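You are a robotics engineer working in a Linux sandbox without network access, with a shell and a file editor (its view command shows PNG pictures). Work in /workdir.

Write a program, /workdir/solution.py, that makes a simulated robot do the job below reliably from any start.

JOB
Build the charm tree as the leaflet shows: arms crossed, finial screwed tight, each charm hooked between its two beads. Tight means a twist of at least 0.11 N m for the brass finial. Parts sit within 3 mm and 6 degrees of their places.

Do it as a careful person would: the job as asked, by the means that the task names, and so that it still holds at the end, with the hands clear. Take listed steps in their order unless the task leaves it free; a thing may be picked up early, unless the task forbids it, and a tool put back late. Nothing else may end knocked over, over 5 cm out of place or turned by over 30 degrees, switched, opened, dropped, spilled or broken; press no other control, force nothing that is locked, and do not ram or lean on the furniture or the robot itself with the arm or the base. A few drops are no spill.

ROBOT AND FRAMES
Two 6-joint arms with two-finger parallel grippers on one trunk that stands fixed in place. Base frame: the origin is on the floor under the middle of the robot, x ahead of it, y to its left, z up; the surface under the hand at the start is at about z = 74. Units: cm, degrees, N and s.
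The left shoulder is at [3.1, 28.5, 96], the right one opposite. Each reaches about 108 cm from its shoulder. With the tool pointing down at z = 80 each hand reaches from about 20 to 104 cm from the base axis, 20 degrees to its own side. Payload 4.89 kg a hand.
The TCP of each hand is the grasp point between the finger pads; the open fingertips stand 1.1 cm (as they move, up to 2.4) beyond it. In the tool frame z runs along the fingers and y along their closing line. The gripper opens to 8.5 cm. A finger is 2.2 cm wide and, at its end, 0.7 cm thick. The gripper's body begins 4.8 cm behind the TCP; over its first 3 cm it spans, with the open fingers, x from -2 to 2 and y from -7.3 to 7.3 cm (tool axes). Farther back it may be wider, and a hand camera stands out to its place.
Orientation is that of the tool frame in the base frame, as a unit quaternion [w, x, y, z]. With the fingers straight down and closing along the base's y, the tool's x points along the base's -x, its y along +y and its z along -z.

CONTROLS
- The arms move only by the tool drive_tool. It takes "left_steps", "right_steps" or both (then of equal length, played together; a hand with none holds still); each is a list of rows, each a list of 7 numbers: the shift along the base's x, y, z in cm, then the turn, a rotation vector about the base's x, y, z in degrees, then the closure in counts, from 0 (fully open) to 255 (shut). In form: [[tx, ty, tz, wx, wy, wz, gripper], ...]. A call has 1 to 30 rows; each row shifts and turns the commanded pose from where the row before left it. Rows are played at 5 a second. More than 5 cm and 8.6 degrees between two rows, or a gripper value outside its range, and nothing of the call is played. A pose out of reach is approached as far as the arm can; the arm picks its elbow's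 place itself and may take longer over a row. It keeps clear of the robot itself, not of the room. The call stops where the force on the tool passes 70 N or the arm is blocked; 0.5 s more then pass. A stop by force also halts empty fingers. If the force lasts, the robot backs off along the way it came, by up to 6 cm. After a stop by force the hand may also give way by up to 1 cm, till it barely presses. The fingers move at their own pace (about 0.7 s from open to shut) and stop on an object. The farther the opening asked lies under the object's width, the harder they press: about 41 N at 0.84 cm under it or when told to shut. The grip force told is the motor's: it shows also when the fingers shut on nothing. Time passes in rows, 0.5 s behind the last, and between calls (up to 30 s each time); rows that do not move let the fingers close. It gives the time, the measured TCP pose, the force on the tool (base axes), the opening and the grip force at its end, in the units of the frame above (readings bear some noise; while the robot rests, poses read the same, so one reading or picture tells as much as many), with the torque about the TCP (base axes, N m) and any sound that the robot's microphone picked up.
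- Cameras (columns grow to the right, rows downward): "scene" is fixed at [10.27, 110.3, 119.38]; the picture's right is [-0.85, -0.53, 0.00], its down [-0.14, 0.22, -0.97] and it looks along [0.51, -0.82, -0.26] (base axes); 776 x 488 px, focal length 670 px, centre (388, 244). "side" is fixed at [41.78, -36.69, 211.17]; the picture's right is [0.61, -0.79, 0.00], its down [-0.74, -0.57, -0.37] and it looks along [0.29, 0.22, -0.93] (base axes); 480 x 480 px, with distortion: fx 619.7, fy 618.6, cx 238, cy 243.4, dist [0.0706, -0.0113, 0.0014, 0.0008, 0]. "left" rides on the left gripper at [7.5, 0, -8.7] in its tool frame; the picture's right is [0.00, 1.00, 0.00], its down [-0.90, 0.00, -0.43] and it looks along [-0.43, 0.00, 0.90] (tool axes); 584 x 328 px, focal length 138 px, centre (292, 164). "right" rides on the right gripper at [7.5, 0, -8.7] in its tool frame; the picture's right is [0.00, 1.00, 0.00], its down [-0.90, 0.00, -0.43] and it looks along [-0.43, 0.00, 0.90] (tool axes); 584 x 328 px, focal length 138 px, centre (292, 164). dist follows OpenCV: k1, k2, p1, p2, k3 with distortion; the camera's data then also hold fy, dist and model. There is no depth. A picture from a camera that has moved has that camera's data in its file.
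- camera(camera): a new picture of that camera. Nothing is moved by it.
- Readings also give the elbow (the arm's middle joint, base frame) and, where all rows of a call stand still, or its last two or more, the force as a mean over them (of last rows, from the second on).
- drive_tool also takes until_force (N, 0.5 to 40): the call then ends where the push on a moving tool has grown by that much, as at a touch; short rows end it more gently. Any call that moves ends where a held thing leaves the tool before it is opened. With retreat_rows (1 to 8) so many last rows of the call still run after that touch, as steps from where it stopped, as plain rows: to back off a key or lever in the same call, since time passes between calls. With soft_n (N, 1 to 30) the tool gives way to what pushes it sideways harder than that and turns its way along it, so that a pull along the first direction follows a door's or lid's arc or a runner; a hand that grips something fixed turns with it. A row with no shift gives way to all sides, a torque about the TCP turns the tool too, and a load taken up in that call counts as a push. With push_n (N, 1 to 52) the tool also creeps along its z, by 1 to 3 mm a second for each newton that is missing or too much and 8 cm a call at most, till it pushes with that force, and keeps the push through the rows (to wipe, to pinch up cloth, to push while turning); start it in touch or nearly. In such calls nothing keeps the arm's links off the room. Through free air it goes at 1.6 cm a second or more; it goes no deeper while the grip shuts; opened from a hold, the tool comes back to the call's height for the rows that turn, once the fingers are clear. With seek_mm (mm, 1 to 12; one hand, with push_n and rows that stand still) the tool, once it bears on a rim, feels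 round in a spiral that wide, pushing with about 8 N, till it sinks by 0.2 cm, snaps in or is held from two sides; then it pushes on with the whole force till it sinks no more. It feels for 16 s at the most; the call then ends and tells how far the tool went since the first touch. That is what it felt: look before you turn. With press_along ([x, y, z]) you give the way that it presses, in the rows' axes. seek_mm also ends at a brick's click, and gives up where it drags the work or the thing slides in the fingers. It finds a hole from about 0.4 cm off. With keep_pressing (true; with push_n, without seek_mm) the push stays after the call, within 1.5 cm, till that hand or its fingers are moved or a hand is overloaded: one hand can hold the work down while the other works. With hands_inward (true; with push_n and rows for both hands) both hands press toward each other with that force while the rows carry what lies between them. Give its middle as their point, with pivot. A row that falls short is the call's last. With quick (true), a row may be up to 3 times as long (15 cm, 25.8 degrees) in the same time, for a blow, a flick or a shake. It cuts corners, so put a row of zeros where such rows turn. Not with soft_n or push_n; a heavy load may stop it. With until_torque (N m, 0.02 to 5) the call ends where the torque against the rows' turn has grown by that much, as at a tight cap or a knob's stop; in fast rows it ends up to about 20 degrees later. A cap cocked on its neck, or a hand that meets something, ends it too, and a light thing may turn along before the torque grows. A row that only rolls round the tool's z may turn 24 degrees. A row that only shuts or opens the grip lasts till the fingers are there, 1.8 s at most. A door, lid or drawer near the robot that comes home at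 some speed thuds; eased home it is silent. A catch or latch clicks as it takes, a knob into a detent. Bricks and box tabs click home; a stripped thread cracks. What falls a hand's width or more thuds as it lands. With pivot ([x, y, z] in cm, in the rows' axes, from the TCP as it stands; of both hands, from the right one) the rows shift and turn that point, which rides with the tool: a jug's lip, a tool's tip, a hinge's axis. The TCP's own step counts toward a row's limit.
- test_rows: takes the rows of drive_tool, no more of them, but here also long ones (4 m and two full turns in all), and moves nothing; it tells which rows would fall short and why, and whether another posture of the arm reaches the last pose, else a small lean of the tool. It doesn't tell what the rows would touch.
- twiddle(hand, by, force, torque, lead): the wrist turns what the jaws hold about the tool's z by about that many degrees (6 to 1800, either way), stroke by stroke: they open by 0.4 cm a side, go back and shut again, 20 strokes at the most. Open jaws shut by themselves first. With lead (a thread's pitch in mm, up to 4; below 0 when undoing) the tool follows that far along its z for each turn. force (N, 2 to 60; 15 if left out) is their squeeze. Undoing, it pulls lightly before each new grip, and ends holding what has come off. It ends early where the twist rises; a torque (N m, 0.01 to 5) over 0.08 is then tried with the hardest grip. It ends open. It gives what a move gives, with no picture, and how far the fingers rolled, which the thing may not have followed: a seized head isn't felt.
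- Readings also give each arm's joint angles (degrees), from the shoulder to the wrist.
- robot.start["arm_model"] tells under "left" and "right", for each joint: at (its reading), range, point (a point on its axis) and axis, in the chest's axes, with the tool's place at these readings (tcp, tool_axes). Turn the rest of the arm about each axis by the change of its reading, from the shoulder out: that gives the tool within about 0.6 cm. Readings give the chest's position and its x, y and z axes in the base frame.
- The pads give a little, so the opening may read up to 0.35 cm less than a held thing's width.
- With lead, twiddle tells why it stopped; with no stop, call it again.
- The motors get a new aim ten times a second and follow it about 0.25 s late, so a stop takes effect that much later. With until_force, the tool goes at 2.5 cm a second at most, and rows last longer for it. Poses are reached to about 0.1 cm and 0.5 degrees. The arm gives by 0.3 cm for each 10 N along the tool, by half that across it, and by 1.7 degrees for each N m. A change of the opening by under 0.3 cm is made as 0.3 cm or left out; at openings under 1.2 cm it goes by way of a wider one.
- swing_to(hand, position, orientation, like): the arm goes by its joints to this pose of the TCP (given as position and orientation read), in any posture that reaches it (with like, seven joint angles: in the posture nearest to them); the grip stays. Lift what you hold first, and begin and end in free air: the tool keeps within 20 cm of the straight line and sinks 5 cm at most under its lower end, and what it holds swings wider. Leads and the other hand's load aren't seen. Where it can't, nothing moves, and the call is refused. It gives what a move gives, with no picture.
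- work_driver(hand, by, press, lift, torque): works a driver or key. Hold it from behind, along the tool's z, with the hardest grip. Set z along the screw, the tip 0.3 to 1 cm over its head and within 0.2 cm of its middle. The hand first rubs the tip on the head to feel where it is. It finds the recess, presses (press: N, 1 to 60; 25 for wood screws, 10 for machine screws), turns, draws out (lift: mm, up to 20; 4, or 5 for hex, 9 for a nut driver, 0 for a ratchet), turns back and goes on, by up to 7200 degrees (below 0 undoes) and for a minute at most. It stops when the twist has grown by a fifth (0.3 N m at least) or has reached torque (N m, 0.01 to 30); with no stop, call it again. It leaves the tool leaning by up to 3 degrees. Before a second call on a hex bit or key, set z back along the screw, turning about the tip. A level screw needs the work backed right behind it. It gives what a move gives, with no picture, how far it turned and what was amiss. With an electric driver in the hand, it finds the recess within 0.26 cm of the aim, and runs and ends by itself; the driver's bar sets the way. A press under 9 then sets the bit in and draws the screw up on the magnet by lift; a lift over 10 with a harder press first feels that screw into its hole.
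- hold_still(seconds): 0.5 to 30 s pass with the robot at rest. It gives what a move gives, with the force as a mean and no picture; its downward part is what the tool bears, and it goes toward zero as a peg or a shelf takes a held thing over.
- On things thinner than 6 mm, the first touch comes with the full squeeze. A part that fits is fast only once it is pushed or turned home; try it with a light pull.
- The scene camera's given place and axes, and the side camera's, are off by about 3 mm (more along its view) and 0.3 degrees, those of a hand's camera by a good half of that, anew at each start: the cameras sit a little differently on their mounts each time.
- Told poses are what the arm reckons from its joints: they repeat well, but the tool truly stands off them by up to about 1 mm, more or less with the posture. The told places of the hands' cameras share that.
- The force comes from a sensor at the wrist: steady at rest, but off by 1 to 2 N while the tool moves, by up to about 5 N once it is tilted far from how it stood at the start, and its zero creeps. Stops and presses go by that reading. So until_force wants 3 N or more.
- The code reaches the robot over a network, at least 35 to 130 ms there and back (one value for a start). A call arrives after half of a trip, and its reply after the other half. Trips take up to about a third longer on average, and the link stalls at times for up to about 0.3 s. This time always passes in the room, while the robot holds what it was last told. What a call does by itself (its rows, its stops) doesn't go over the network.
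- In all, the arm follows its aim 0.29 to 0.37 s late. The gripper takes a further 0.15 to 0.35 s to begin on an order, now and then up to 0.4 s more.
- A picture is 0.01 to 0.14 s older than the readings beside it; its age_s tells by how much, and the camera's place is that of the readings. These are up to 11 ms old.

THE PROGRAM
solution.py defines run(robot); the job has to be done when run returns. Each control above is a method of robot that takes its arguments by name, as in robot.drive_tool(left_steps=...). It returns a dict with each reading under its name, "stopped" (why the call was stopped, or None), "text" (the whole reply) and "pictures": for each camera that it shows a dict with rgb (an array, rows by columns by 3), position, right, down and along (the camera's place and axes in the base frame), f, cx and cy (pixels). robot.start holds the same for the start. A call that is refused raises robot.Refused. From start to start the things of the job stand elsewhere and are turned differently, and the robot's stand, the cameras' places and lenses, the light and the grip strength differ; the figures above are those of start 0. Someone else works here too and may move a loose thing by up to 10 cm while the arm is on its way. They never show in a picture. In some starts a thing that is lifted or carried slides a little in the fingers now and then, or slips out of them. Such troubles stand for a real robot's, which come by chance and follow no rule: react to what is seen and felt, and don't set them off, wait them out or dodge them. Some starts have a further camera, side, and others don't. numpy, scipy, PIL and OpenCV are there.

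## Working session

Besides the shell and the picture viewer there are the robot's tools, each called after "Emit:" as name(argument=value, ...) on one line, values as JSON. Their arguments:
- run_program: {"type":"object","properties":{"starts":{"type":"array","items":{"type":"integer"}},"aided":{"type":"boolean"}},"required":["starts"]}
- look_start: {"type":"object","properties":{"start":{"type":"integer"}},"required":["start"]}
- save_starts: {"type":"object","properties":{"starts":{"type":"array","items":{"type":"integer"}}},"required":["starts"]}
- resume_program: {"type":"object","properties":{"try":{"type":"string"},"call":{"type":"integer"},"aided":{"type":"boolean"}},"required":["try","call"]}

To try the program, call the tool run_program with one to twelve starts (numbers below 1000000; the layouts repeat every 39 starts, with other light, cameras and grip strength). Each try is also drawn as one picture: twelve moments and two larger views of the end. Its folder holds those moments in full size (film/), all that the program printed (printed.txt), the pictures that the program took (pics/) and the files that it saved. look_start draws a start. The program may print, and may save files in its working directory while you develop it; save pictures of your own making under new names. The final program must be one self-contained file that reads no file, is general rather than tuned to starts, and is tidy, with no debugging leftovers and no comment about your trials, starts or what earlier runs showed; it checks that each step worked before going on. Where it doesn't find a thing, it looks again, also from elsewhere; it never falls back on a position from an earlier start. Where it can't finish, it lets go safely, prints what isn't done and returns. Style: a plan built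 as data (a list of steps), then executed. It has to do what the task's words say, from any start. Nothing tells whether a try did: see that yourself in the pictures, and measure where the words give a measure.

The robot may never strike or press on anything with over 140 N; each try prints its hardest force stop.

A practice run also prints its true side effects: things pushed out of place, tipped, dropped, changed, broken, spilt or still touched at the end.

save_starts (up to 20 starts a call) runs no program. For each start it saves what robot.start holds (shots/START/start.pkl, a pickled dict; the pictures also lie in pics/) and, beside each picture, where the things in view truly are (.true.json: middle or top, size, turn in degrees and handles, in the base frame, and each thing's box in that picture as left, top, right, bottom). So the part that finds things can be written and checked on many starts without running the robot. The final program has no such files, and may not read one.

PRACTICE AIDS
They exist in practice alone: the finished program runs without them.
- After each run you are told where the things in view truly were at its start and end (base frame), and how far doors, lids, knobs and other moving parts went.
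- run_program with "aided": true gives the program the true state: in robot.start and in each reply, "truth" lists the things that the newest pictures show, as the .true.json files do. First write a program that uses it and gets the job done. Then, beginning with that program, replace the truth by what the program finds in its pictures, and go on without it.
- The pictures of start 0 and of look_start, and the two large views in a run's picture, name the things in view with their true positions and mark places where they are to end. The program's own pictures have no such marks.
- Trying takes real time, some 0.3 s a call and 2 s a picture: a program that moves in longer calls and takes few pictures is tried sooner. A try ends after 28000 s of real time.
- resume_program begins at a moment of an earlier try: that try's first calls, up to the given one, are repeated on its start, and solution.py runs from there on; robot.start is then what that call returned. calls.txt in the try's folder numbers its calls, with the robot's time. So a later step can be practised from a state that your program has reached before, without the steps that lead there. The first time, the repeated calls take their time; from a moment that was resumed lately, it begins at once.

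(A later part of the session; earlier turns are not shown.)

```bash
cd /workdir && cat src/e_view.py src/f_find.py
```

```text
# ---------------------------------------------------------------------------------------------------
# Pictures, and the fitting of models to them
# ---------------------------------------------------------------------------------------------------

Shape = namedtuple('Shape', 'thing colour flat corners pixels')
Edges = namedtuple('Edges', 'view points normals targets weights')

GAMMA = 2.2
SWELLING = 0.4

# A colour is a set of ramps over log(red / green), log(blue / green) and log(brightness), with the
# table's colour as white: (weights of the three, where the ramp is 0, where it is 1).
COLOURS = {
    'dark': [((0, 0, 1), -0.15, -0.7), ((1, 0, 0), 0.3, 0.15), ((1, 0, 0), -0.35, -0.2), ((0, 1, 0), -0.45, -0.2),
             ((0, 1, 0), 0.4, 0.25)],
    'red': [((1, 0.4, 0), 0.17, 0.45)],
    'green': [((1, 0, 0), -0.06, -0.22), ((0, 1, 0), 0.0, -0.12)],
    'blue': [((-1, 1, 0), 0.15, 0.35), ((0, 1, 0), 0.05, 0.2)],
    'yellow': [((1, 1, 0), -0.12, -0.4), ((1, 0, 0), -0.08, 0.04), ((0, 0, 1), -1.0, -0.6)],
    'gold': [((1.2, 1, 0), -0.02, -0.18), ((1, 0, 0), -0.08, 0.03), ((0, 0, 1), -1.5, -1.0)],
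    'wood': [((0, 1, 0), -0.06, -0.2), ((1, 0, 0), 0.03, 0.1), ((1, 0, 0), 0.42, 0.3), ((1.2, 1, 0), -0.32, -0.18)],
    'table': [((1, 0, 0), 0.12, 0.06), ((0, 1, 0), -0.16, -0.08), ((0, 0, 1), -0.6, -0.35)],
}


def camera_pose(picture):
    pose = np.eye(4)
    pose[:3] = np.c_[picture['right'], picture['down'], picture['along'], picture['position']]
    return pose


def sample(image, pixels):
    """An image's values at an array of pixels; 0 outside it."""
    grid = np.reshape(pixels, (-1, np.shape(pixels)[-2], 2)).astype(np.float32)
    return cv2.remap(image, grid, None, cv2.INTER_LINEAR).reshape(np.shape(pixels)[:-1] + image.shape[2:])


def table_grid(xs, ys, z=TABLE):
    return np.dstack([*np.meshgrid(xs, ys, indexing='ij'), np.full((len(xs), len(ys)), z)])


class View:
    """A hand camera's picture, with the tool's pose and opening when it was taken."""

    def __init__(self, picture, tool, width):
        self.picture, self.tool, self.width = picture, tool, width
        self.camera, self.size = camera_pose(picture), picture['rgb'].shape[:2]
        self.light = cv2.GaussianBlur(picture['rgb'].astype(np.float32) ** GAMMA, (3, 3), 0.5)
        self.rgb, self.maps = self.light ** (1 / GAMMA), {}

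    def correct(self, white, offset):
        """Take out the camera's colour cast, and its offset (in the tool's axes) from its told place."""
        self.rgb, self.light, self.maps = self.rgb / np.float32(white), self.light / np.float32(white) ** GAMMA, {}
        self.camera[:3, 3] += self.tool[:3, :3] @ offset
        return self

    def likeness(self, colour):
        """For each pixel, from 0 to 1, how much it looks like a colour."""
        if colour not in self.maps:
            logs = np.log(self.rgb + 0.03)
            features = np.dstack([logs[..., 0] - logs[..., 1], logs[..., 2] - logs[..., 1], logs.max(2)])
            ramps = [(features @ np.float32(weights) - zero) / (one - zero) for weights, zero, one in COLOURS[colour]]
            self.maps[colour] = np.clip(np.min(ramps, axis=0), 0, 1)
        return self.maps[colour]

    def project(self, points):
        """Pixels and depths of points in the base frame."""
        local = (points - self.camera[:3, 3]) @ self.camera[:3, :3]
        centre = self.picture['cx'] - 0.5, self.picture['cy'] - 0.5
        return self.picture['f'] * local[..., :2] / np.maximum(local[..., 2:], 0.3) + centre, local[..., 2]

    def outline(self, thing, solid, points):
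        pixels, depths = self.project(points)
        if depths.min() < 0.5 or (pixels.max(0) < 0).any() or (pixels.min(0) > self.size[::-1]).any():
            return None
        hull = cv2.convexHull(pixels.astype(np.float32), returnPoints=False)[:, 0]
        return Shape(thing, solid.colour, solid.flat, points[hull], pixels[hull])

    def near(self, group, things):
        """The group, and those other things that may overlap it in this picture."""
        def bounds(thing):
            balls = thing.balls()
            pixels, depths = self.project(balls[:, :3])
            radii = 3 + 2 * self.picture['f'] * balls[:, 3:] / np.maximum(depths[:, None], 2)
            return np.r_[(pixels - radii).min(0), -(pixels + radii).max(0)]

        own = np.min([bounds(thing) for thing in group], axis=0)
        return group + [thing for thing in things if thing not in group and (bounds(thing) + np.roll(own, 2) < 0).all()]

    def draw(self, things):
        """The outlines of all solids from back to front, and an image of which of them each pixel shows."""
        layers = []
        for thing in things:
            covers = np.vstack([cover.balls() for cover in things if cover is not thing] + [(0, 0, 0, 0)])
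            for solid in thing.model.solids:
                points = place(thing.pose, solid.points)
                middle = points.mean(0)
                if solid.flat:
                    layers.append((0, points[:, 2].max(), thing, solid, points))
                elif thing.kind != 'mast' or apart(np.array([(*middle, 0)]), covers) > 0:
                    between = abs((points - self.tool[:3, 3]) @ self.tool[:3, 1]).max() < self.width / 2 + 0.6
                    layers.append((3 if between else 1, -norm(middle - self.camera[:3, 3]), thing, solid, points))
        for index, limits in enumerate(gripper_boxes(self.width)[:5]):
            for side in (-1, 1):
                solid = box('dark', limits[0:2], side * limits[2:4], limits[4:6])
                layers.append((2 if index < 3 else 4, 0, None, solid, place(self.tool, solid.points)))
        shapes = [self.outline(*layer[2:]) for layer in sorted(layers, key=lambda layer: layer[:2])]
        shapes = [shape for shape in shapes if shape]
        shown = np.full(self.size, -1, np.int16)
        for index, shape in enumerate(shapes):
            cv2.fillConvexPoly(shown, np.round(shape.pixels * 16).astype(np.int32), index, shift=4)
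        return shapes, shown

    def rim(self, shape):
        """Points along a shape's outline that lie in the picture, with their pixels and outward normals."""
        sides = np.roll(shape.pixels, -1, axis=0) - shape.pixels
        lengths = norm(sides, axis=1) + 1e-9
        ends = np.cumsum(lengths)
        at = np.arange(0.5, ends[-1], 1.5)
        side = np.searchsorted(ends, at)
        share = 1 - (ends[side] - at) / lengths[side]
        points = shape.corners[side] + share[:, None] * (np.roll(shape.corners, -1, axis=0) - shape.corners)[side]
        normals = (sides / lengths[:, None])[side][:, ::-1] * (1, -1)
        pixels = self.project(points)[0]
        inside = ((pixels > 4) & (pixels < np.subtract(self.size[::-1], 5))).all(1)
        return points[inside], pixels[inside], normals[inside]

    def find_edges(self, colour, points, pixels, normals, reach):
        """Where, along each normal and within reach, the colour gives way to something else."""
        steps = np.arange(-reach - 1.5, reach + 1.6, 0.5)
        probes = pixels[:, None] + normals[:, None] * steps[:, None]
        light, like = sample(self.light, probes), sample(self.likeness(colour), probes)
        slope = norm(light[:, 2:] - light[:, :-2], axis=2)
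        score = slope[:, 2:-2] / (0.12 + np.maximum(light[:, :-6], light[:, 6:]).max(2))
        score *= np.clip(like[:, :-6] - like[:, 6:], 0, 1) * np.exp(-0.5 * (steps[3:-3] / reach) ** 2)
        around = score.argmax(1)[:, None] + np.arange(5)
        peak = np.take_along_axis(slope, around, 1)
        peak = np.maximum(peak - 0.6 * peak.max(1, keepdims=True), 0) + 1e-9
        found = (steps[1:-1][around] * peak).sum(1) / peak.sum(1)
        return Edges(self, points, normals, pixels + normals * found[:, None], np.minimum(score.max(1) / 0.08, 1))

    def edges(self, group, things, reach):
        """The edges found for the visible outlines of a group of things."""
        shapes, shown = self.draw(self.near(group, things))
        colours = np.array([shape.colour for shape in shapes] + ['table'])
        rims = {}
        for index, shape in enumerate(shapes):
            if shape.thing in group:
                points, pixels, normals = self.rim(shape)
                inner, outer = (shown[tuple(np.round(pixels + out * normals).astype(int).T[::-1])] for out in (-0.7, 1.8))
                clear = (inner <= index) & (outer < index) & (colours[outer] != shape.colour)
                if clear.any():
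                    rims.setdefault(shape.colour, []).append((points[clear], pixels[clear], normals[clear]))
        return [self.find_edges(colour, *map(np.vstack, zip(*parts)), reach) for colour, parts in rims.items()]

    def filling(self, things):
        """For each thing, the number of pixels it should fill, and how many of them have its colour."""
        shapes, shown = self.draw(things)
        seen = shown >= 0
        counts = np.bincount(shown[seen], minlength=len(shapes))
        sums = {colour: np.bincount(shown[seen], self.likeness(colour)[seen], len(shapes))
                for colour in {shape.colour for shape in shapes}}
        totals = {thing: np.zeros(2) for thing in things}
        for index, shape in enumerate(shapes):
            if shape.thing:
                totals[shape.thing] += counts[index], sums[shape.colour][index]
        return totals


def misses(edges, pose=np.eye(4)):
    """By how many pixels the outline, moved by a pose, falls short of the edges found."""
    return ((edges.targets - edges.view.project(place(pose, edges.points))[0]) * edges.normals).sum(1)


def best_move(found, frame, spread, so_far, scale, focus=None):
    """The small move (shift and turn in a frame) that brings outlines onto their edges.

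    spread is how far each of the six may be expected to go, so_far how far they have gone.
    Each colour may look up to about SWELLING pixels fatter or thinner than it is, which says nothing
    of its distance. Edges near the focus, if there is one, count the most.
    """
    def moved(move):
        return frame @ stepped(np.eye(4), move) @ inv(frame)

    free = np.flatnonzero(spread)
    start = np.concatenate([misses(edges) for edges in found])
    slopes = np.array([start - np.concatenate([misses(edges, moved(unit * 0.01)) for edges in found])
                       for unit in np.eye(6)[free]]).T / 0.01
    weights = np.concatenate([edges.weights for edges in found])
    if focus is not None:
        weights = weights / (1 + (norm(np.vstack([edges.points for edges in found]) - focus, axis=1) / 7) ** 2)
    swelling = np.repeat(np.eye(len(found)), [len(edges.points) for edges in found], axis=0)
    slopes = np.c_[slopes, swelling]
    prior = 1 / np.square(np.r_[np.take(spread, free), np.full(len(found), SWELLING)])
    solution, gone = np.zeros(len(prior)), np.r_[so_far[free], np.zeros(len(found))]
    for _ in range(6):
        trusted = slopes.T * weights / (1 + ((start - slopes @ solution) / scale) ** 2)
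        solution = np.linalg.solve(trusted @ slopes + np.diag(prior), trusted @ start - prior * gone)
    move = np.zeros(6)
    move[free] = solution[:len(free)]
    return move, moved(move)


def fit(group, views, things, spread, frame=None, focus=None, reaches=(6, 3, 2, 1.5)):
    """Move a group of things as one until its outlines lie on the edges in the views."""
    frame = shift(*group[0].pose[:3, 3]) if frame is None else frame
    so_far = np.zeros(6)
    for reach in reaches:
        found = [edges for view in views for edges in view.edges(group, things, reach)]
        if not found:
            return
        move, pose = best_move(found, frame, spread, so_far, reach / 3, focus)
        so_far, frame = so_far + move, shift(*(place(pose, frame[:3, 3]) - frame[:3, 3])) @ frame
        for thing in group:
            thing.pose = pose @ thing.pose


def match(group, views, things):
    """From 0 to 1, how well a group's colours and outline agree with the views; None if it is hidden."""
    filled, outlined = np.zeros(2), np.zeros(2)
    for view in views:
        totals = view.filling(view.near(group, things))
        filled += sum(totals[thing] for thing in group)
        for edges in view.edges(group, things, 2):
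            outlined += len(edges.points), (edges.weights * np.exp(-0.5 * (misses(edges) / 0.9) ** 2)).sum()
    if filled[0] < 15 or outlined[0] < 6:
        return None
    return filled[1] / filled[0] * outlined[1] / outlined[0]


def table_white(views):
    """The table's colour in the raw pictures of one camera."""
    grid = table_grid(np.arange(70, 100), np.arange(-40, 41))
    colours = []
    for view in views:
        pixels = view.project(grid)[0]
        colours.append(sample(view.rgb, pixels)[sample(np.float32(view.draw([])[1] < 0), pixels) > 0.99])
    colours = np.vstack(colours)
    return np.median(colours[colours[:, 2] > np.percentile(colours[:, 2], 25)], axis=0)


def mount_offset(views):
    """How far a camera truly sits from its told place, by where it sees the tips of its own fingers."""
    offset = np.zeros(3)
    for reach in (6, 3, 2, 2):
        found = []
        for view, side in product(views, (-1, 1)):
            face, tip = side * view.width / 2, fingertip(view.width)
            pad = box('dark', 1.1, (face, face + side * 0.6), (tip - 3.6, tip))
            points, pixels, normals = view.rim(view.outline(None, pad, place(view.tool, pad.points - offset)))
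            local = place(inv(view.tool), points) + offset
            bare = (local[:, 2] > tip - 0.6) | ((local[:, 0] < 0) & (local[:, 2] > tip - 3.0))
            edges = view.find_edges('dark', points[bare], pixels[bare], normals[bare], reach)
            found.append(edges._replace(view=views[0], points=place(views[0].camera @ inv(view.camera), edges.points)))
        offset -= best_move(found, views[0].tool, (0.3, 0.3, 0.3, 0, 0, 0), np.r_[-offset, 0, 0, 0], reach / 3)[0][:3]
    return offset


# ---------------------------------------------------------------------------------------------------
# Finding things on the table
# ---------------------------------------------------------------------------------------------------

CELL = 0.5
ON_TABLE = (1.0, 1.0, 0, 0, 0, 6)
LEAST_MATCH = {'foot': 0.35, 'mast': 0.3, 'arm': 0.22, 'spacer': 0.22, 'finial': 0.25, 'mast block': 0.4,
               'charm block': 0.4, 'yellow charm': 0.2, 'red charm': 0.13, 'green charm': 0.13, 'blue charm': 0.05}
STOCK = {'foot': 1, 'mast': 1, **{colour + ' charm': 2 for colour in ('green', 'blue', 'red', 'yellow')},
         'arm': 2, 'charm block': 1, 'mast block': 1, 'spacer': 1, 'finial': 1}


def evidence(views, clear, colour, points):
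    """How much the views in which points are in the clear agree that they have a colour."""
    total, weight = 0, 0.4
    for view, mask in zip(views, clear):
        pixels, depths = view.project(points)
        seen = sample(mask, pixels) * (depths > 1)
        total, weight = total + seen * sample(view.likeness(colour), pixels), weight + seen
    return total / weight


def unexplained(view, things, colour):
    """A mask of where something else of a colour could be seen, beside the things already known."""
    shapes, shown = view.draw(things)
    taken = np.array([not shape.flat or shape.colour == colour for shape in shapes] + [False])
    return 1 - cv2.dilate(np.float32(taken[shown]), np.ones((3, 3)))


def table_span(views):
    """The x at which the table begins, and the y of its two ends."""
    xs, ys = np.arange(40, 100, CELL), np.arange(-90, 90, CELL)
    top = evidence(views, [unexplained(view, [], 'table') for view in views], 'table', table_grid(xs, ys))

    def begin(share):
        return np.argmax(np.cumsum(share.max() / 2 - share))

    near = begin(np.percentile(top[:, abs(ys) < 40], 60, axis=1))
    along = np.percentile(top[near + 2:near + 30], 60, axis=0)
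    return xs[near] + CELL / 2, (ys[begin(along)], ys[::-1][begin(along[::-1])])


def guesses(kind, rest, views, bench, count=4):
    """The likeliest poses of a thing in one way of resting, by the colours at its marks."""
    marks = MODELS[kind].marks
    xs, ys = np.arange(bench.edge, bench.edge + 62, CELL), np.arange(bench.ends[0] + 3, bench.ends[1] - 3, CELL)
    clear = {colour: [unexplained(view, bench.things, colour) for view in views] for colour in dict(marks)}
    maps, scores = {}, []
    for yaw in rest.yaws:
        score = 0
        for colour, point in marks:
            x, y, z = np.round(place(turn(z=yaw) @ rest.pose, point) / CELL).astype(int)
            if (colour, z) not in maps:
                maps[colour, z] = np.pad(evidence(views, clear[colour], colour, table_grid(xs, ys, TABLE + z * CELL)), 30)
            score = score + maps[colour, z][30 + x:, 30 + y:][:len(xs), :len(ys)]
        scores.append(cv2.GaussianBlur(score / len(marks), (0, 0), 0.8))
    best, found = np.max(scores, axis=0), []
    while len(found) < count and best.max() > max(0.15, 0.5 * np.max(scores)):
        i, k = np.unravel_index(best.argmax(), best.shape)
        yaw = rest.yaws[np.argmax([score[i, k] for score in scores])]
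        found.append(shift(xs[i], ys[k], TABLE) @ turn(z=yaw) @ rest.pose)
        best[max(i - 5, 0):i + 6, max(k - 5, 0):k + 6] = 0
    return found


def find(kind, views, bench):
    """A thing of a kind that the bench does not know yet, or None."""
    for rest in MODELS[kind].rests:
        best, best_match = None, LEAST_MATCH[kind]
        for pose in guesses(kind, rest, views, bench):
            thing = Thing(kind, pose)
            fit([thing], views, bench.things, ON_TABLE, reaches=(4, 2))
            agreement = match([thing], views, bench.things) or 0
            if agreement > best_match:
                best, best_match = thing, agreement
        if best:
            return best
    return None


def skin(model):
    """For each colour of a model, points just under its surface."""
    points = {}
    for solid in model.solids:
        inward = solid.points.mean(0) - solid.points
        points.setdefault(solid.colour, []).extend(solid.points + inward * np.minimum(0.25 / norm(inward, axis=1), 1)[:, None])
    return {colour: np.random.default_rng(0).permutation(found)[:24] for colour, found in points.items()}


def likely_poses(thing, views, things, count=6):
    """Poses, any way up and near its present place, in which a thing's colours lie on those in the views.

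    A crowd of random poses climbs toward agreement by ever smaller steps, and is thinned on the way.
    """
    marks, middle = skin(thing.model), thing.model.middle
    clear = {colour: [unexplained(view, things, colour) for view in views] for colour in marks}

    def scores(places, turns):
        total = 0
        for colour, points in marks.items():
            points = places[:, None] + (points - middle) @ turns.as_matrix().transpose(0, 2, 1)
            total += np.sqrt(0.05 + (evidence(views, clear[colour], colour, points) * (points[..., 2] > TABLE)).mean(1))
        return total

    random, crowd = np.random.default_rng(0), 3000
    places = thing.middle() + random.normal(0, 1.0, (crowd, 3))
    turns, best = Rotation.random(crowd, random), np.zeros(crowd)
    turning = 1.2 / max(norm(points - middle, axis=1).max() for points in marks.values())
    for size in np.geomspace(1.0, 0.08, 90):
        tried = places + random.normal(0, 0.5 * size, places.shape)
        turned = turns * Rotation.from_rotvec(random.normal(0, size, places.shape) * (turning, turning, 0.8))
        score = scores(tried, turned)
        better = score > best
        places[better], turns[better], best[better] = tried[better], turned[better], score[better]
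        order = np.argsort(-best)[:max(len(best) * 19 // 20, 200)]
        places, turns, best = places[order], turns[order], best[order]
    poses = []
    for where, rotation in zip(places, turns.as_matrix()):
        pose = shift(*where)
        pose[:3, :3] = rotation
        if len(poses) < count and all(thing.unlikeness(pose @ shift(*-middle), known) > 0.5 for known in poses):
            poses.append(pose @ shift(*-middle))
    return poses


def find_any_way_up(thing, views, things):
    """Give a thing the pose that agrees best with close views of it; gives how well that is."""
    others, tried = [each for each in things if each is not thing], []
    for thing.pose in [thing.pose] + likely_poses(thing, views, others):
        fit([thing], views, others, (0.5, 0.5, 0.5, 8, 8, 8), shift(*thing.middle()), reaches=(4, 3, 2, 1.5))
        tried.append((match([thing], views, others) or 0, thing.pose))
    agreement, thing.pose = max(tried, key=lambda option: option[0])
    return agreement


def square_up(foot, views):
    """Turn the foot's pose so that its socket's rim and hole lie where the shading changes."""
    def contrast(pose):
        total = 0
        for view, yaw, (half, across) in product(views, range(0, 360, 90), ((2.0, 0.35), (0.73, 0.3))):
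            pairs = [[(half + side * across, y, 3.6) for y in np.linspace(-0.8, 0.8, 9) * half] for side in (-1, 1)]
            inner, outer = sample(view.rgb, view.project(place(pose @ turn(z=yaw), pairs))[0])[..., 1]
            total += np.sqrt(abs(inner - outer) + 0.01).sum()
        return total

    foot.pose = max((foot.pose @ turn(z=yaw) for yaw in range(-44, 46, 2)), key=contrast)


def hook_showing(charms, views, things):
    """How well the hooks of some charms lie on what looks like gold."""
    total = 0
    for view in views:
        shapes, shown = view.draw(view.near(charms, things))
        hooks = np.array([shape.thing in charms and shape.colour == 'gold' for shape in shapes] + [False])
        total += (view.likeness('gold')[hooks[shown]] - 0.3).sum()
    return total


def face_hooks(charms, yaws, views, things):
    """Give standing charms the one heading, of those offered, in which their hooks show best."""
    def face(yaw):
        for charm in charms:
            charm.pose = shift(*charm.pose[:3, 3]) @ turn(z=yaw)
        return hook_showing(charms, views, things)

    face(max(yaws, key=face))


def take_stock(views, bench):
    """Find, in views of the whole table, every thing that the bench does not know yet."""
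    new = []
    for kind, count in STOCK.items():
        for _ in range(count - len(bench.all(kind))):
            thing = find(kind, views, bench)
            if thing:
                bench.things.append(thing)
                new.append(thing)
    for mast, block in product(bench.loose('mast'), bench.all('mast block')):
        if gap(mast.pose, block.pose) < 2 and lean(mast.pose) < 10:
            mast.pose = shift(*mast.pose[:3, 3]) @ turn(z=heading(block.pose))
    standing = [thing for thing in new if thing.kind.endswith('charm') and lean(thing.pose) < 10]
    if standing:
        yaws = [heading(block.pose) + yaw for block in bench.all('charm block') for yaw in range(0, 360, 90)]
        face_hooks(standing, yaws or range(0, 360, 15), views, bench.things)
    for thing in new:
        fit([thing], views, bench.things, (0.5, 0.5, 0, 0, 0, 0.5), reaches=(2, 1.5))
        if thing.kind == 'foot':
            square_up(thing, views)
```

```bash
cd /workdir && cat src/g_robot.py src/h_job.py src/y_plan.py
```

```text
# ---------------------------------------------------------------------------------------------------
# Moving and looking
# ---------------------------------------------------------------------------------------------------

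Hold = namedtuple('Hold', 'hand thing grip origin seen')

WIDTH_PER_COUNT, SHUT = 0.0335, 255
PARKED = {'left': shift(52, 44, 113) @ DOWN, 'right': shift(52, -44, 113) @ DOWN}
LOOKOUTS = [('right', 71, -24, 110, 0), ('right', 91, -16, 108, 15), ('left', 71, 32, 110, 0),
            ('left', 93, 34, 108, 20), ('left', 91, 12, 108, 20), ('left', 72, 6, 110, 0)]
FURTHER_LOOKOUTS = [('left', 82, 20, 108, 5), ('left', 84, 52, 108, 5), ('left', 63, 18, 108, -10),
                    ('right', 78, -6, 109, 5), ('right', 84, -42, 108, 5), ('right', 63, -12, 108, -10)]


class Hands:
    """The robot's two hands and their cameras, with the bench that they must keep clear of."""

    def __init__(self, robot):
        self.robot, self.readings = robot, dict(robot.start)
        self.closure = dict.fromkeys(HANDS, 0)
        self.bench, self.held, self.lenses = Bench(), None, {}

    def tool(self, hand):
        w, x, y, z = self.readings[hand + '_orientation']
        pose = shift(*self.readings[hand + '_position'])
        pose[:3, :3] = Rotation.from_quat([x, y, z, w]).as_matrix()
        return pose

    def width(self, hand):
        return self.readings[hand + '_grip_width']

    def holds(self, hand):
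        return self.held is not None and self.held.hand == hand

    def note(self, reply):
        """Keep a reply's readings; gives why the call was stopped, if it was."""
        self.readings.update(reply)
        if self.held:
            self.held.thing.pose = self.tool(self.held.hand) @ inv(self.held.grip)
        return reply['stopped']

    def play(self, hand, poses, pause=1, **guard):
        """Drive a hand from where it truly stands through poses; gives why it stopped early, if it did."""
        poses = [self.tool(hand), *poses]
        steps = [step_between(a, b) for a, b in zip(poses, poses[1:])] + [np.zeros(6)] * pause
        rows = [[*map(float, step), self.closure[hand]] for step in steps]
        for first in range(0, len(rows), 30):
            stopped = self.note(self.robot.drive_tool(**{hand + '_steps': rows[first:first + 30]}, **guard))
            if stopped:
                return stopped
        return None

    def slide(self, hand, pose, stride=1.5, **guard):
        """A short straight move."""
        return self.play(hand, line(self.tool(hand), pose, stride), **guard)

    def open(self, hand, width=WIDE_OPEN):
        if self.holds(hand):
            self.held = None
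        closure = int(np.clip((WIDE_OPEN - width) / WIDTH_PER_COUNT, 0, SHUT))
        if closure != self.closure[hand]:
            self.closure[hand] = closure
            self.play(hand, [], pause=4)

    def shut(self, hand):
        self.closure[hand] = SHUT
        self.play(hand, [], pause=5)

    def way_to(self, hand, goal):
        carried = [self.held.thing] if self.holds(hand) else []
        obstacles = np.vstack([self.bench.balls(carried), ARMS[other(hand)].balls(self.tool(other(hand)))])
        load = carried[0].balls(inv(self.held.grip)) if carried else None
        return ARMS[hand].route(self.tool(hand), goal, self.width(hand), obstacles, self.bench.edge, load)

    def travel_to(self, hand, goal):
        """Bring a hand to a pose by a clear way, with a halt at each corner so that none is cut."""
        legs = self.way_to(hand, goal)
        if legs is None:
            raise Setback(f'the {hand} hand has no clear way')
        poses = [self.tool(hand)]
        for leg in legs:
            for pose, following in zip(leg, leg[1:]):
                step = step_between(poses[-1], following)
                if norm(step[:3]) > 3.6 or norm(step[3:]) > 8.0:
                    poses += line(poses[-1], pose, 4.5, 8.4)
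            if gap(poses[-1], leg[-1]) > 0.01 or leg is legs[-1]:
                poses += line(poses[-1], leg[-1], 4.5, 8.4) + [leg[-1]]
        stopped = self.play(hand, poses[1:], pause=0)
        if stopped or gap(self.tool(hand), goal) > 1.0:
            raise Setback(f'the {hand} hand did not arrive: {stopped}')

    def park(self, hand):
        if gap(self.tool(hand), PARKED[hand]) > 2:
            self.travel_to(hand, PARKED[hand])

    def go(self, hand, goal):
        self.park(other(hand))
        self.travel_to(hand, goal)

    def look(self, hand):
        picture = self.robot.camera(camera=hand)['pictures'][hand]
        view = View(picture, self.tool(hand), self.width(hand))
        return view.correct(*self.lenses[hand]) if hand in self.lenses else view

    def look_around(self, lookouts):
        """Views from (hand, x, y, z, tilt) with open fingers; the first ones also calibrate the cameras."""
        views = {hand: [] for hand in HANDS}
        for hand, x, y, z, tilt in lookouts:
            self.go(hand, shift(x, y, z) @ turn(y=-tilt) @ DOWN)
            self.open(hand)
            views[hand].append(self.look(hand))
        for hand in set(HANDS) - set(self.lenses):
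            white = table_white(views[hand])
            offset = mount_offset([view.correct(white, np.zeros(3)) for view in views[hand]])
            self.lenses[hand] = white, offset
            for view in views[hand]:
                view.correct(1, offset)
        return views['left'] + views['right']


# ---------------------------------------------------------------------------------------------------
# The job: taking a part, bringing it to its place, and checking it there
# ---------------------------------------------------------------------------------------------------

IN_HAND = (0.25, 0.03, 0.25, 0.3, 2, 0.3)
AS_A_TREE = (0.4, 0.4, 0, 0.15, 0.15, 1.0)
NUDGES = [(0, 0), (0.2, 0), (-0.2, 0), (0.1, 0.18), (-0.1, -0.18), (-0.1, 0.18), (0.1, -0.18), (0.4, 0), (-0.4, 0),
          (0.3, 0.18), (-0.3, -0.18), (-0.3, 0.18), (0.3, -0.18)]
TOUCH, BUMP = 4.0, 8.0
TIGHT, PITCH = 0.2, 1.0
TRIES = 5


class Job(Hands):
    """The actions that a plan's steps can name; each raises Setback where it does not work out."""

    def __init__(self, robot, plan):
        super().__init__(robot)
        self.plan, self.site, self.results = plan, None, {}

    def survey(self):
        """Look over the whole table: keep what still stands on the tree, and find all else anew."""
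        known, views = self.bench.things, self.look_around(LOOKOUTS)
        tree = self.bench.tree()
        if tree:
            fit(tree, views, known, AS_A_TREE)
        self.bench = Bench([thing for thing in tree if self.agrees(thing, views)], *table_span(views))
        take_stock(views, self.bench)
        if len(self.bench.things) < sum(STOCK.values()):
            take_stock(views + self.look_around(FURTHER_LOOKOUTS), self.bench)

    def agrees(self, thing, views):
        """Whether the views leave it open that a thing is where it is thought to be."""
        agreement = match([thing], views, self.bench.things)
        return agreement is None or agreement > LEAST_MATCH[thing.kind]

    def locate(self, group, view, spread, **how):
        """Set right, from close by, the poses of things that should be about where they were seen."""
        before = [thing.pose for thing in group]
        fit(group, [view], self.bench.things, spread, **how)
        if gap(group[0].pose, before[0]) > 1.2 or not self.agrees(group[0], [view]):
            for thing, pose in zip(group, before):
                thing.pose = pose
            raise Setback(f'the {group[0].kind} is not where it should be')

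    def locate_loose(self, thing, view):
        turning = 2 if thing.kind == 'arm' or lean(thing.pose) > 45 else 0
        self.locate([thing], view, (0.4, 0.4, 0, 0, 0, turning))

    def frame(self, name):
        """The tree's frame, as given by the part that the step of this name built in."""
        part = self.results[name]
        return part.pose @ inv(part.seat)

    def locate_tree(self, name, view, focus):
        """See where the tree stands, most exactly the part of this name near a point of it."""
        part = self.results[name]
        tree = [part] + [thing for thing in self.bench.tree() if thing is not part]
        self.locate(tree, view, AS_A_TREE, frame=shift(*focus), focus=focus)
        if part.kind == 'arm':
            self.locate([part], view, (0.2, 0.2, 0.05, 0, 0.7, 1.5), frame=part.pose @ shift(z=0.7), focus=focus,
                        reaches=(3, 1.5))

    def has_grip(self):
        return abs(self.width(self.held.hand) - self.held.thing.model.width) < 0.4

    def feel_grip(self):
        if not self.has_grip():
            raise Setback(f'the {self.held.thing.kind} is not rightly in the fingers')

    def seen_in_hand(self, view, guess):
        """The held part's pose in the tool's frame, as a view shows it."""
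        thing = self.held.thing
        known, thing.pose = thing.pose, view.tool @ guess
        fit([thing], [view], self.bench.things, IN_HAND, view.tool @ shift(z=1.4), thing.pose[:3, 3], (8, 4, 2, 1.5))
        seen, thing.pose = inv(view.tool) @ thing.pose, known
        return seen

    def gauge_grip(self, view):
        """See whether the held part has slid in the fingers since it was last seen there, and allow for it."""
        self.feel_grip()
        _, thing, grip, _, earlier = self.held
        seen = self.seen_in_hand(view, earlier)
        before, after = (view.project(thing.balls(view.tool @ pose)[:, :3])[0] for pose in (earlier, seen))
        self.slid = np.median(norm(after - before, axis=1))
        if self.slid > 0.9:
            self.held = self.held._replace(grip=grip @ earlier @ inv(seen), seen=seen)
            thing.pose = view.tool @ inv(self.held.grip)

    def guarded(self, hand, pose):
        """A short straight move in which nothing should be met."""
        stopped = self.slide(hand, pose, 0.5, until_force=BUMP)
        if stopped:
            raise Setback(f'the {hand} hand met something')

    def take(self, things, goals, way):
        """Pick up one of some things, with a grip that can bring it to one of the goals."""
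        _, hand, thing, grip, _ = self.bench.transfer(things, goals, way)
        if hand is None:
            raise Setback('no such part is seen within reach')
        self.open(hand, thing.model.width + OPEN_TO_TAKE)
        self.go(hand, way_in(gripping(thing, grip))[0])
        self.locate_loose(thing, self.look(hand))
        above, _, pose = way_in(gripping(thing, grip))
        self.slide(hand, above @ shift(z=0.5))
        self.guarded(hand, pose)
        origin = thing.pose
        self.locate_loose(thing, self.look(hand))
        if gap(thing.pose, origin) > 0.5:
            raise Setback(f'the {thing.kind} has moved')
        self.shut(hand)
        x, _, z = place(inv(pose), self.tool(hand)[:3, 3])
        grip = grip.pose @ shift(x, 0, z)
        self.held = Hold(hand, thing, grip, self.tool(hand) @ inv(grip), None)
        self.feel_grip()
        self.held = self.held._replace(seen=self.seen_in_hand(self.look(hand), inv(grip)))
        self.slide(hand, shift(z=LIFT) @ self.tool(hand), 0.6)
        self.feel_grip()

    def aim(self, goals, way):
        """The one of the goals that the held part is best brought to."""
        hand, thing, grip, *_ = self.held
        goal = self.bench.transfer([thing], goals, way, [hand], grip).goal
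        if goal is None:
            raise Setback(f'the {thing.kind} cannot be brought to its place as it is held')
        return goal

    def sink(self, goal, way):
        """Lower the held part along a way of heights, slowly where it may touch; gives whether it got down.

        Where it stands on a rim, it is lifted and tried a little to one side.
        """
        hand, thing, grip, *_ = self.held
        clear, mouth, end = (offset[2, 3] for offset in way)
        aside = (goal @ grip)[:3, 1]
        height = clear - 0.6
        for nudge in NUDGES:
            x, y, _ = nudge @ np.array([np.cross(aside, (0, 0, 1)), aside])
            self.slide(hand, shift(x, y, height) @ goal @ grip, 0.4)
            poses = []
            while height > end - 0.25:
                height -= 0.35 if end + 0.6 < height < mouth - 0.5 else 0.12
                poses.append(shift(x, y, height) @ goal @ grip)
            self.play(hand, poses, until_force=TOUCH)
            self.feel_grip()
            height = thing.pose[2, 3] - goal[2, 3]
            if height < end + min(0.45, (mouth - end) / 2):
                return True
            height += 0.5
            self.slide(hand, shift(x, y, height) @ goal @ grip, 0.3)
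        self.slide(hand, shift(z=clear) @ goal @ grip, 0.5)
        return False

    def hook(self, goal, way):
        """Lead the held charm's hook over the rod and down onto it; gives whether it got there."""
        hand, thing, grip, *_ = self.held
        corners = [goal @ offset @ grip for offset in way]
        for stretch, stride in ((corners[1:2], 0.4), (corners[2:], 0.18)):
            poses = [pose for a, b in zip([self.tool(hand)] + stretch, stretch) for pose in line(a, b, stride)]
            if self.play(hand, poses, until_force=TOUCH):
                break
        self.feel_grip()
        if gap(thing.pose, goal) < 0.65:
            return True
        reached = np.argmin([gap(self.tool(hand), corner) for corner in corners[:-1]])
        for corner in corners[reached::-1]:
            self.slide(hand, corner, 0.3)
        return False

    def let_go(self):
        """Open a little and draw the hand back."""
        hand, thing, *_ = self.held
        self.open(hand, thing.model.width + OPEN_TO_LEAVE)
        self.guarded(hand, way_in(self.tool(hand))[0])

    def move_to(self, thing, goals):
        """Move a thing to one of some goals on the bare table."""
        self.take([thing], goals, SETTING)
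        hand = self.held.hand
        goal = self.aim(goals, SETTING)
        self.go(hand, goal @ SETTING[0] @ self.held.grip)
        self.gauge_grip(self.look(hand))
        if not self.sink(goal, SETTING):
            raise Setback(f'there is something under the {thing.kind}')
        self.let_go()
        thing.pose = shift(*thing.pose[:2, 3], TABLE) @ turn(z=heading(thing.pose))
        self.locate_loose(thing, self.look(hand))

    def put_back(self):
        """Return the held part to where it was taken from."""
        hand, _, grip, origin, _ = self.held
        self.go(hand, shift(z=LIFT + 0.3) @ origin @ grip)
        self.gauge_grip(self.look(hand))
        self.sink(origin, sinking(LIFT + 0.3, 2.2, 0))
        self.let_go()

    def build_in(self, step, fitting, aside):
        """Take a step's part, see it and the tree from close by, fit it on, and see that it stays."""
        self.take(self.bench.loose(step.kind), goals_for(step, self.frame(step.on)), step.way)
        hand, thing, *_ = self.held
        seat = inv(self.frame(step.on)) @ self.aim(goals_for(step, self.frame(step.on)), step.way)
        for _ in range(2):
            goal = self.frame(step.on) @ seat
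            self.go(hand, goal @ step.way[0] @ self.held.grip @ shift(y=aside))
            view = self.look(hand)
            self.gauge_grip(view)
            self.locate_tree(step.on, view, (goal @ step.way[1])[:3, 3])
            goal = self.frame(step.on) @ seat
            self.slide(hand, goal @ step.way[0] @ self.held.grip, 0.7)
            if fitting(goal, step.way):
                break
        else:
            raise Setback(f'the {thing.kind} does not go on')
        thing.seat = seat @ step.way[-1] if thing.kind == 'finial' else seat
        self.results[step.name] = thing
        self.let_go()
        thing.pose = self.frame(step.on) @ thing.seat
        self.locate([thing], self.look(hand), (0.2, 0.2, 0.2, 0, 0, 0), reaches=(3, 1.5))
        thing.pose = self.frame(step.on) @ thing.seat

    def stand_foot(self, step):
        """Stand the foot, square to the fingers, where the tree can be reached from all sides."""
        if not self.bench.all('foot'):
            raise Setback('the foot is not seen')
        self.site = self.bench.choose_site(self.plan)
        if self.site is None:
            raise Setback('there is no room for the tree')
        for thing in self.bench.in_the_way(self.site):
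            self.move_to(thing, self.bench.resting_places(thing, self.site))
        foot = self.bench.all('foot')[0]
        self.move_to(foot, goals_for(step, self.site))
        foot.seat = turn(z=90 * round(heading(inv(self.site) @ foot.pose) / 90))
        self.results[step.name] = foot

    def put_on(self, step):
        self.build_in(step, self.sink, 0 if step.kind == 'mast' else 3.5)

    def hang(self, step):
        self.build_in(step, self.hook, 0)

    def screw_down(self, step):
        """Take the finial from straight above and turn it until the wrist feels it tight, twice over."""
        finial = self.results[step.on]
        width = finial.model.width + OPEN_TO_TAKE

        def effort(option):
            hand, pose = option[0], finial.pose @ option[1].pose
            cost = strain(hand, way_in(pose), width, self.bench.balls(), self.bench.edge)
            return cost + np.nan_to_num(abs(ARMS[hand].joints(pose)[0, 5])) / 90 + gap(self.tool(hand), pose) / 50

        hand, grip = min(product(HANDS, grips(range(0, 360, 15), [0], 0.35)), key=effort)
        self.open(hand, width)
        self.go(hand, way_in(finial.pose @ grip.pose)[0])
        self.locate_tree(step.on, self.look(hand), finial.pose[:3, 3])
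        above, _, pose = way_in(shift(*finial.pose[:3, 3]) @ turn(z=heading(finial.pose)) @ grip.pose)
        self.slide(hand, above @ shift(z=0.5))
        self.guarded(hand, pose)
        stops = 0
        for _ in range(7):
            reply = self.robot.twiddle(hand=hand, by=60 if stops else 720, force=15, torque=TIGHT, lead=PITCH)
            stops = stops + 1 if 'torque asked for' in (self.note(reply) or '') else 0
            if stops == 2:
                break
        self.guarded(hand, way_in(self.tool(hand))[0])
        if stops < 2:
            raise Setback('the finial does not come tight')
        finial.pose, finial.seat = self.frame(step.on) @ step.seat, step.seat
        self.locate_tree(step.on, self.look(hand), finial.pose[:3, 3])
        self.results[step.name] = finial

    def inspect(self, step):
        """Look over the finished tree; a part that is not seen in its place makes its step undone."""
        self.survey()
        self.results[step.name] = self.results[step.on]

    def is_done(self, name):
        return self.results.get(name) in self.bench.tree()

    def recover(self):
        """After a setback: put back what is held, draw the hands back, and look over the table anew."""
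        if self.held and self.has_grip():
            self.put_back()
        elif self.held:
            hand, thing, *_ = self.held
            self.bench.things.remove(thing)
            self.open(hand, max(self.width(hand), thing.model.width) + OPEN_TO_LEAVE)
        for hand in HANDS:
            if gap(self.tool(hand), PARKED[hand]) > 2:
                self.slide(hand, self.tool(hand) @ shift(z=-4), 0.5, until_force=BUMP)
        self.survey()

    def carry_out(self):
        """Do the steps in their order, each as often as it takes; gives those that are not done."""
        setbacks = dict.fromkeys((step.name for step in self.plan), 0)
        self.survey()
        while True:
            undone = [step for step in self.plan if not self.is_done(step.name)]
            step = next((step for step in undone if setbacks[step.name] < TRIES), None)
            if step is None or (step.on and not self.is_done(step.on)):
                return undone
            try:
                step.action(self, step)
            except Setback as setback:
                print(f'{step.name}: {setback}')
                setbacks[step.name] += 1
                self.recover()


# ---------------------------------------------------------------------------------------------------
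# The plan, in the leaflet's order. A step has an action, the kind of part, the step whose part carries
# it, its seat in the tree's frame, and the way to that seat.
# ---------------------------------------------------------------------------------------------------

Step = namedtuple('Step', 'name action kind on seat way', defaults=(None,) * 4)

LOWER, UPPER = shift(z=16.1), shift(z=21.5) @ turn(z=90)
HOOKING = [shift(-4, 0, 2.4), shift(-0.7, 0, 2.4), shift(-0.25, 0, 1.95), shift(0, 0, 1.4), shift(0, 0, 0.1)]


def hanging(name, colour, arm, along):
    seat = LOWER @ shift(along, 0, 0.33) @ turn(z=90) if arm == 'lower arm' else UPPER @ shift(along, 0, 0.33) @ turn(z=-90)
    return Step(name, Job.hang, colour + ' charm', arm, seat, HOOKING)


PLAN = [
    Step('foot', Job.stand_foot, 'foot', None, np.eye(4), SETTING),
    Step('mast', Job.put_on, 'mast', 'foot', shift(z=1.7), sinking(3.2, 1.9, 0)),
    Step('lower arm', Job.put_on, 'arm', 'mast', LOWER, sinking(9.0, 6.65, 1.0)),
    Step('spacer', Job.put_on, 'spacer', 'mast', shift(z=17.5), sinking(7.6, 5.25, 0)),
    Step('upper arm', Job.put_on, 'arm', 'mast', UPPER, sinking(3.6, 1.25, 0)),
    Step('finial', Job.put_on, 'finial', 'mast', shift(z=22.9), sinking(2.2, 1.1, 0.6)),
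    Step('finial tight', Job.screw_down, on='finial', seat=shift(z=22.9)),
    hanging('first yellow charm', 'yellow', 'lower arm', GAPS[0]),
    hanging('second yellow charm', 'yellow', 'lower arm', -GAPS[0]),
    hanging('first red charm', 'red', 'lower arm', GAPS[1]),
    hanging('second red charm', 'red', 'lower arm', -GAPS[1]),
    hanging('first green charm', 'green', 'upper arm', GAPS[0]),
    hanging('second green charm', 'green', 'upper arm', -GAPS[0]),
    hanging('first blue charm', 'blue', 'upper arm', GAPS[1]),
    hanging('second blue charm', 'blue', 'upper arm', -GAPS[1]),
    Step('inspection', Job.inspect, on='foot'),
]


def run(robot):
    job = Job(robot, PLAN)
    undone = job.carry_out()
    for hand in HANDS:
        job.park(hand)
    print('Not done: ' + ', '.join(step.name for step in undone) if undone else 'The charm tree is built.')
```

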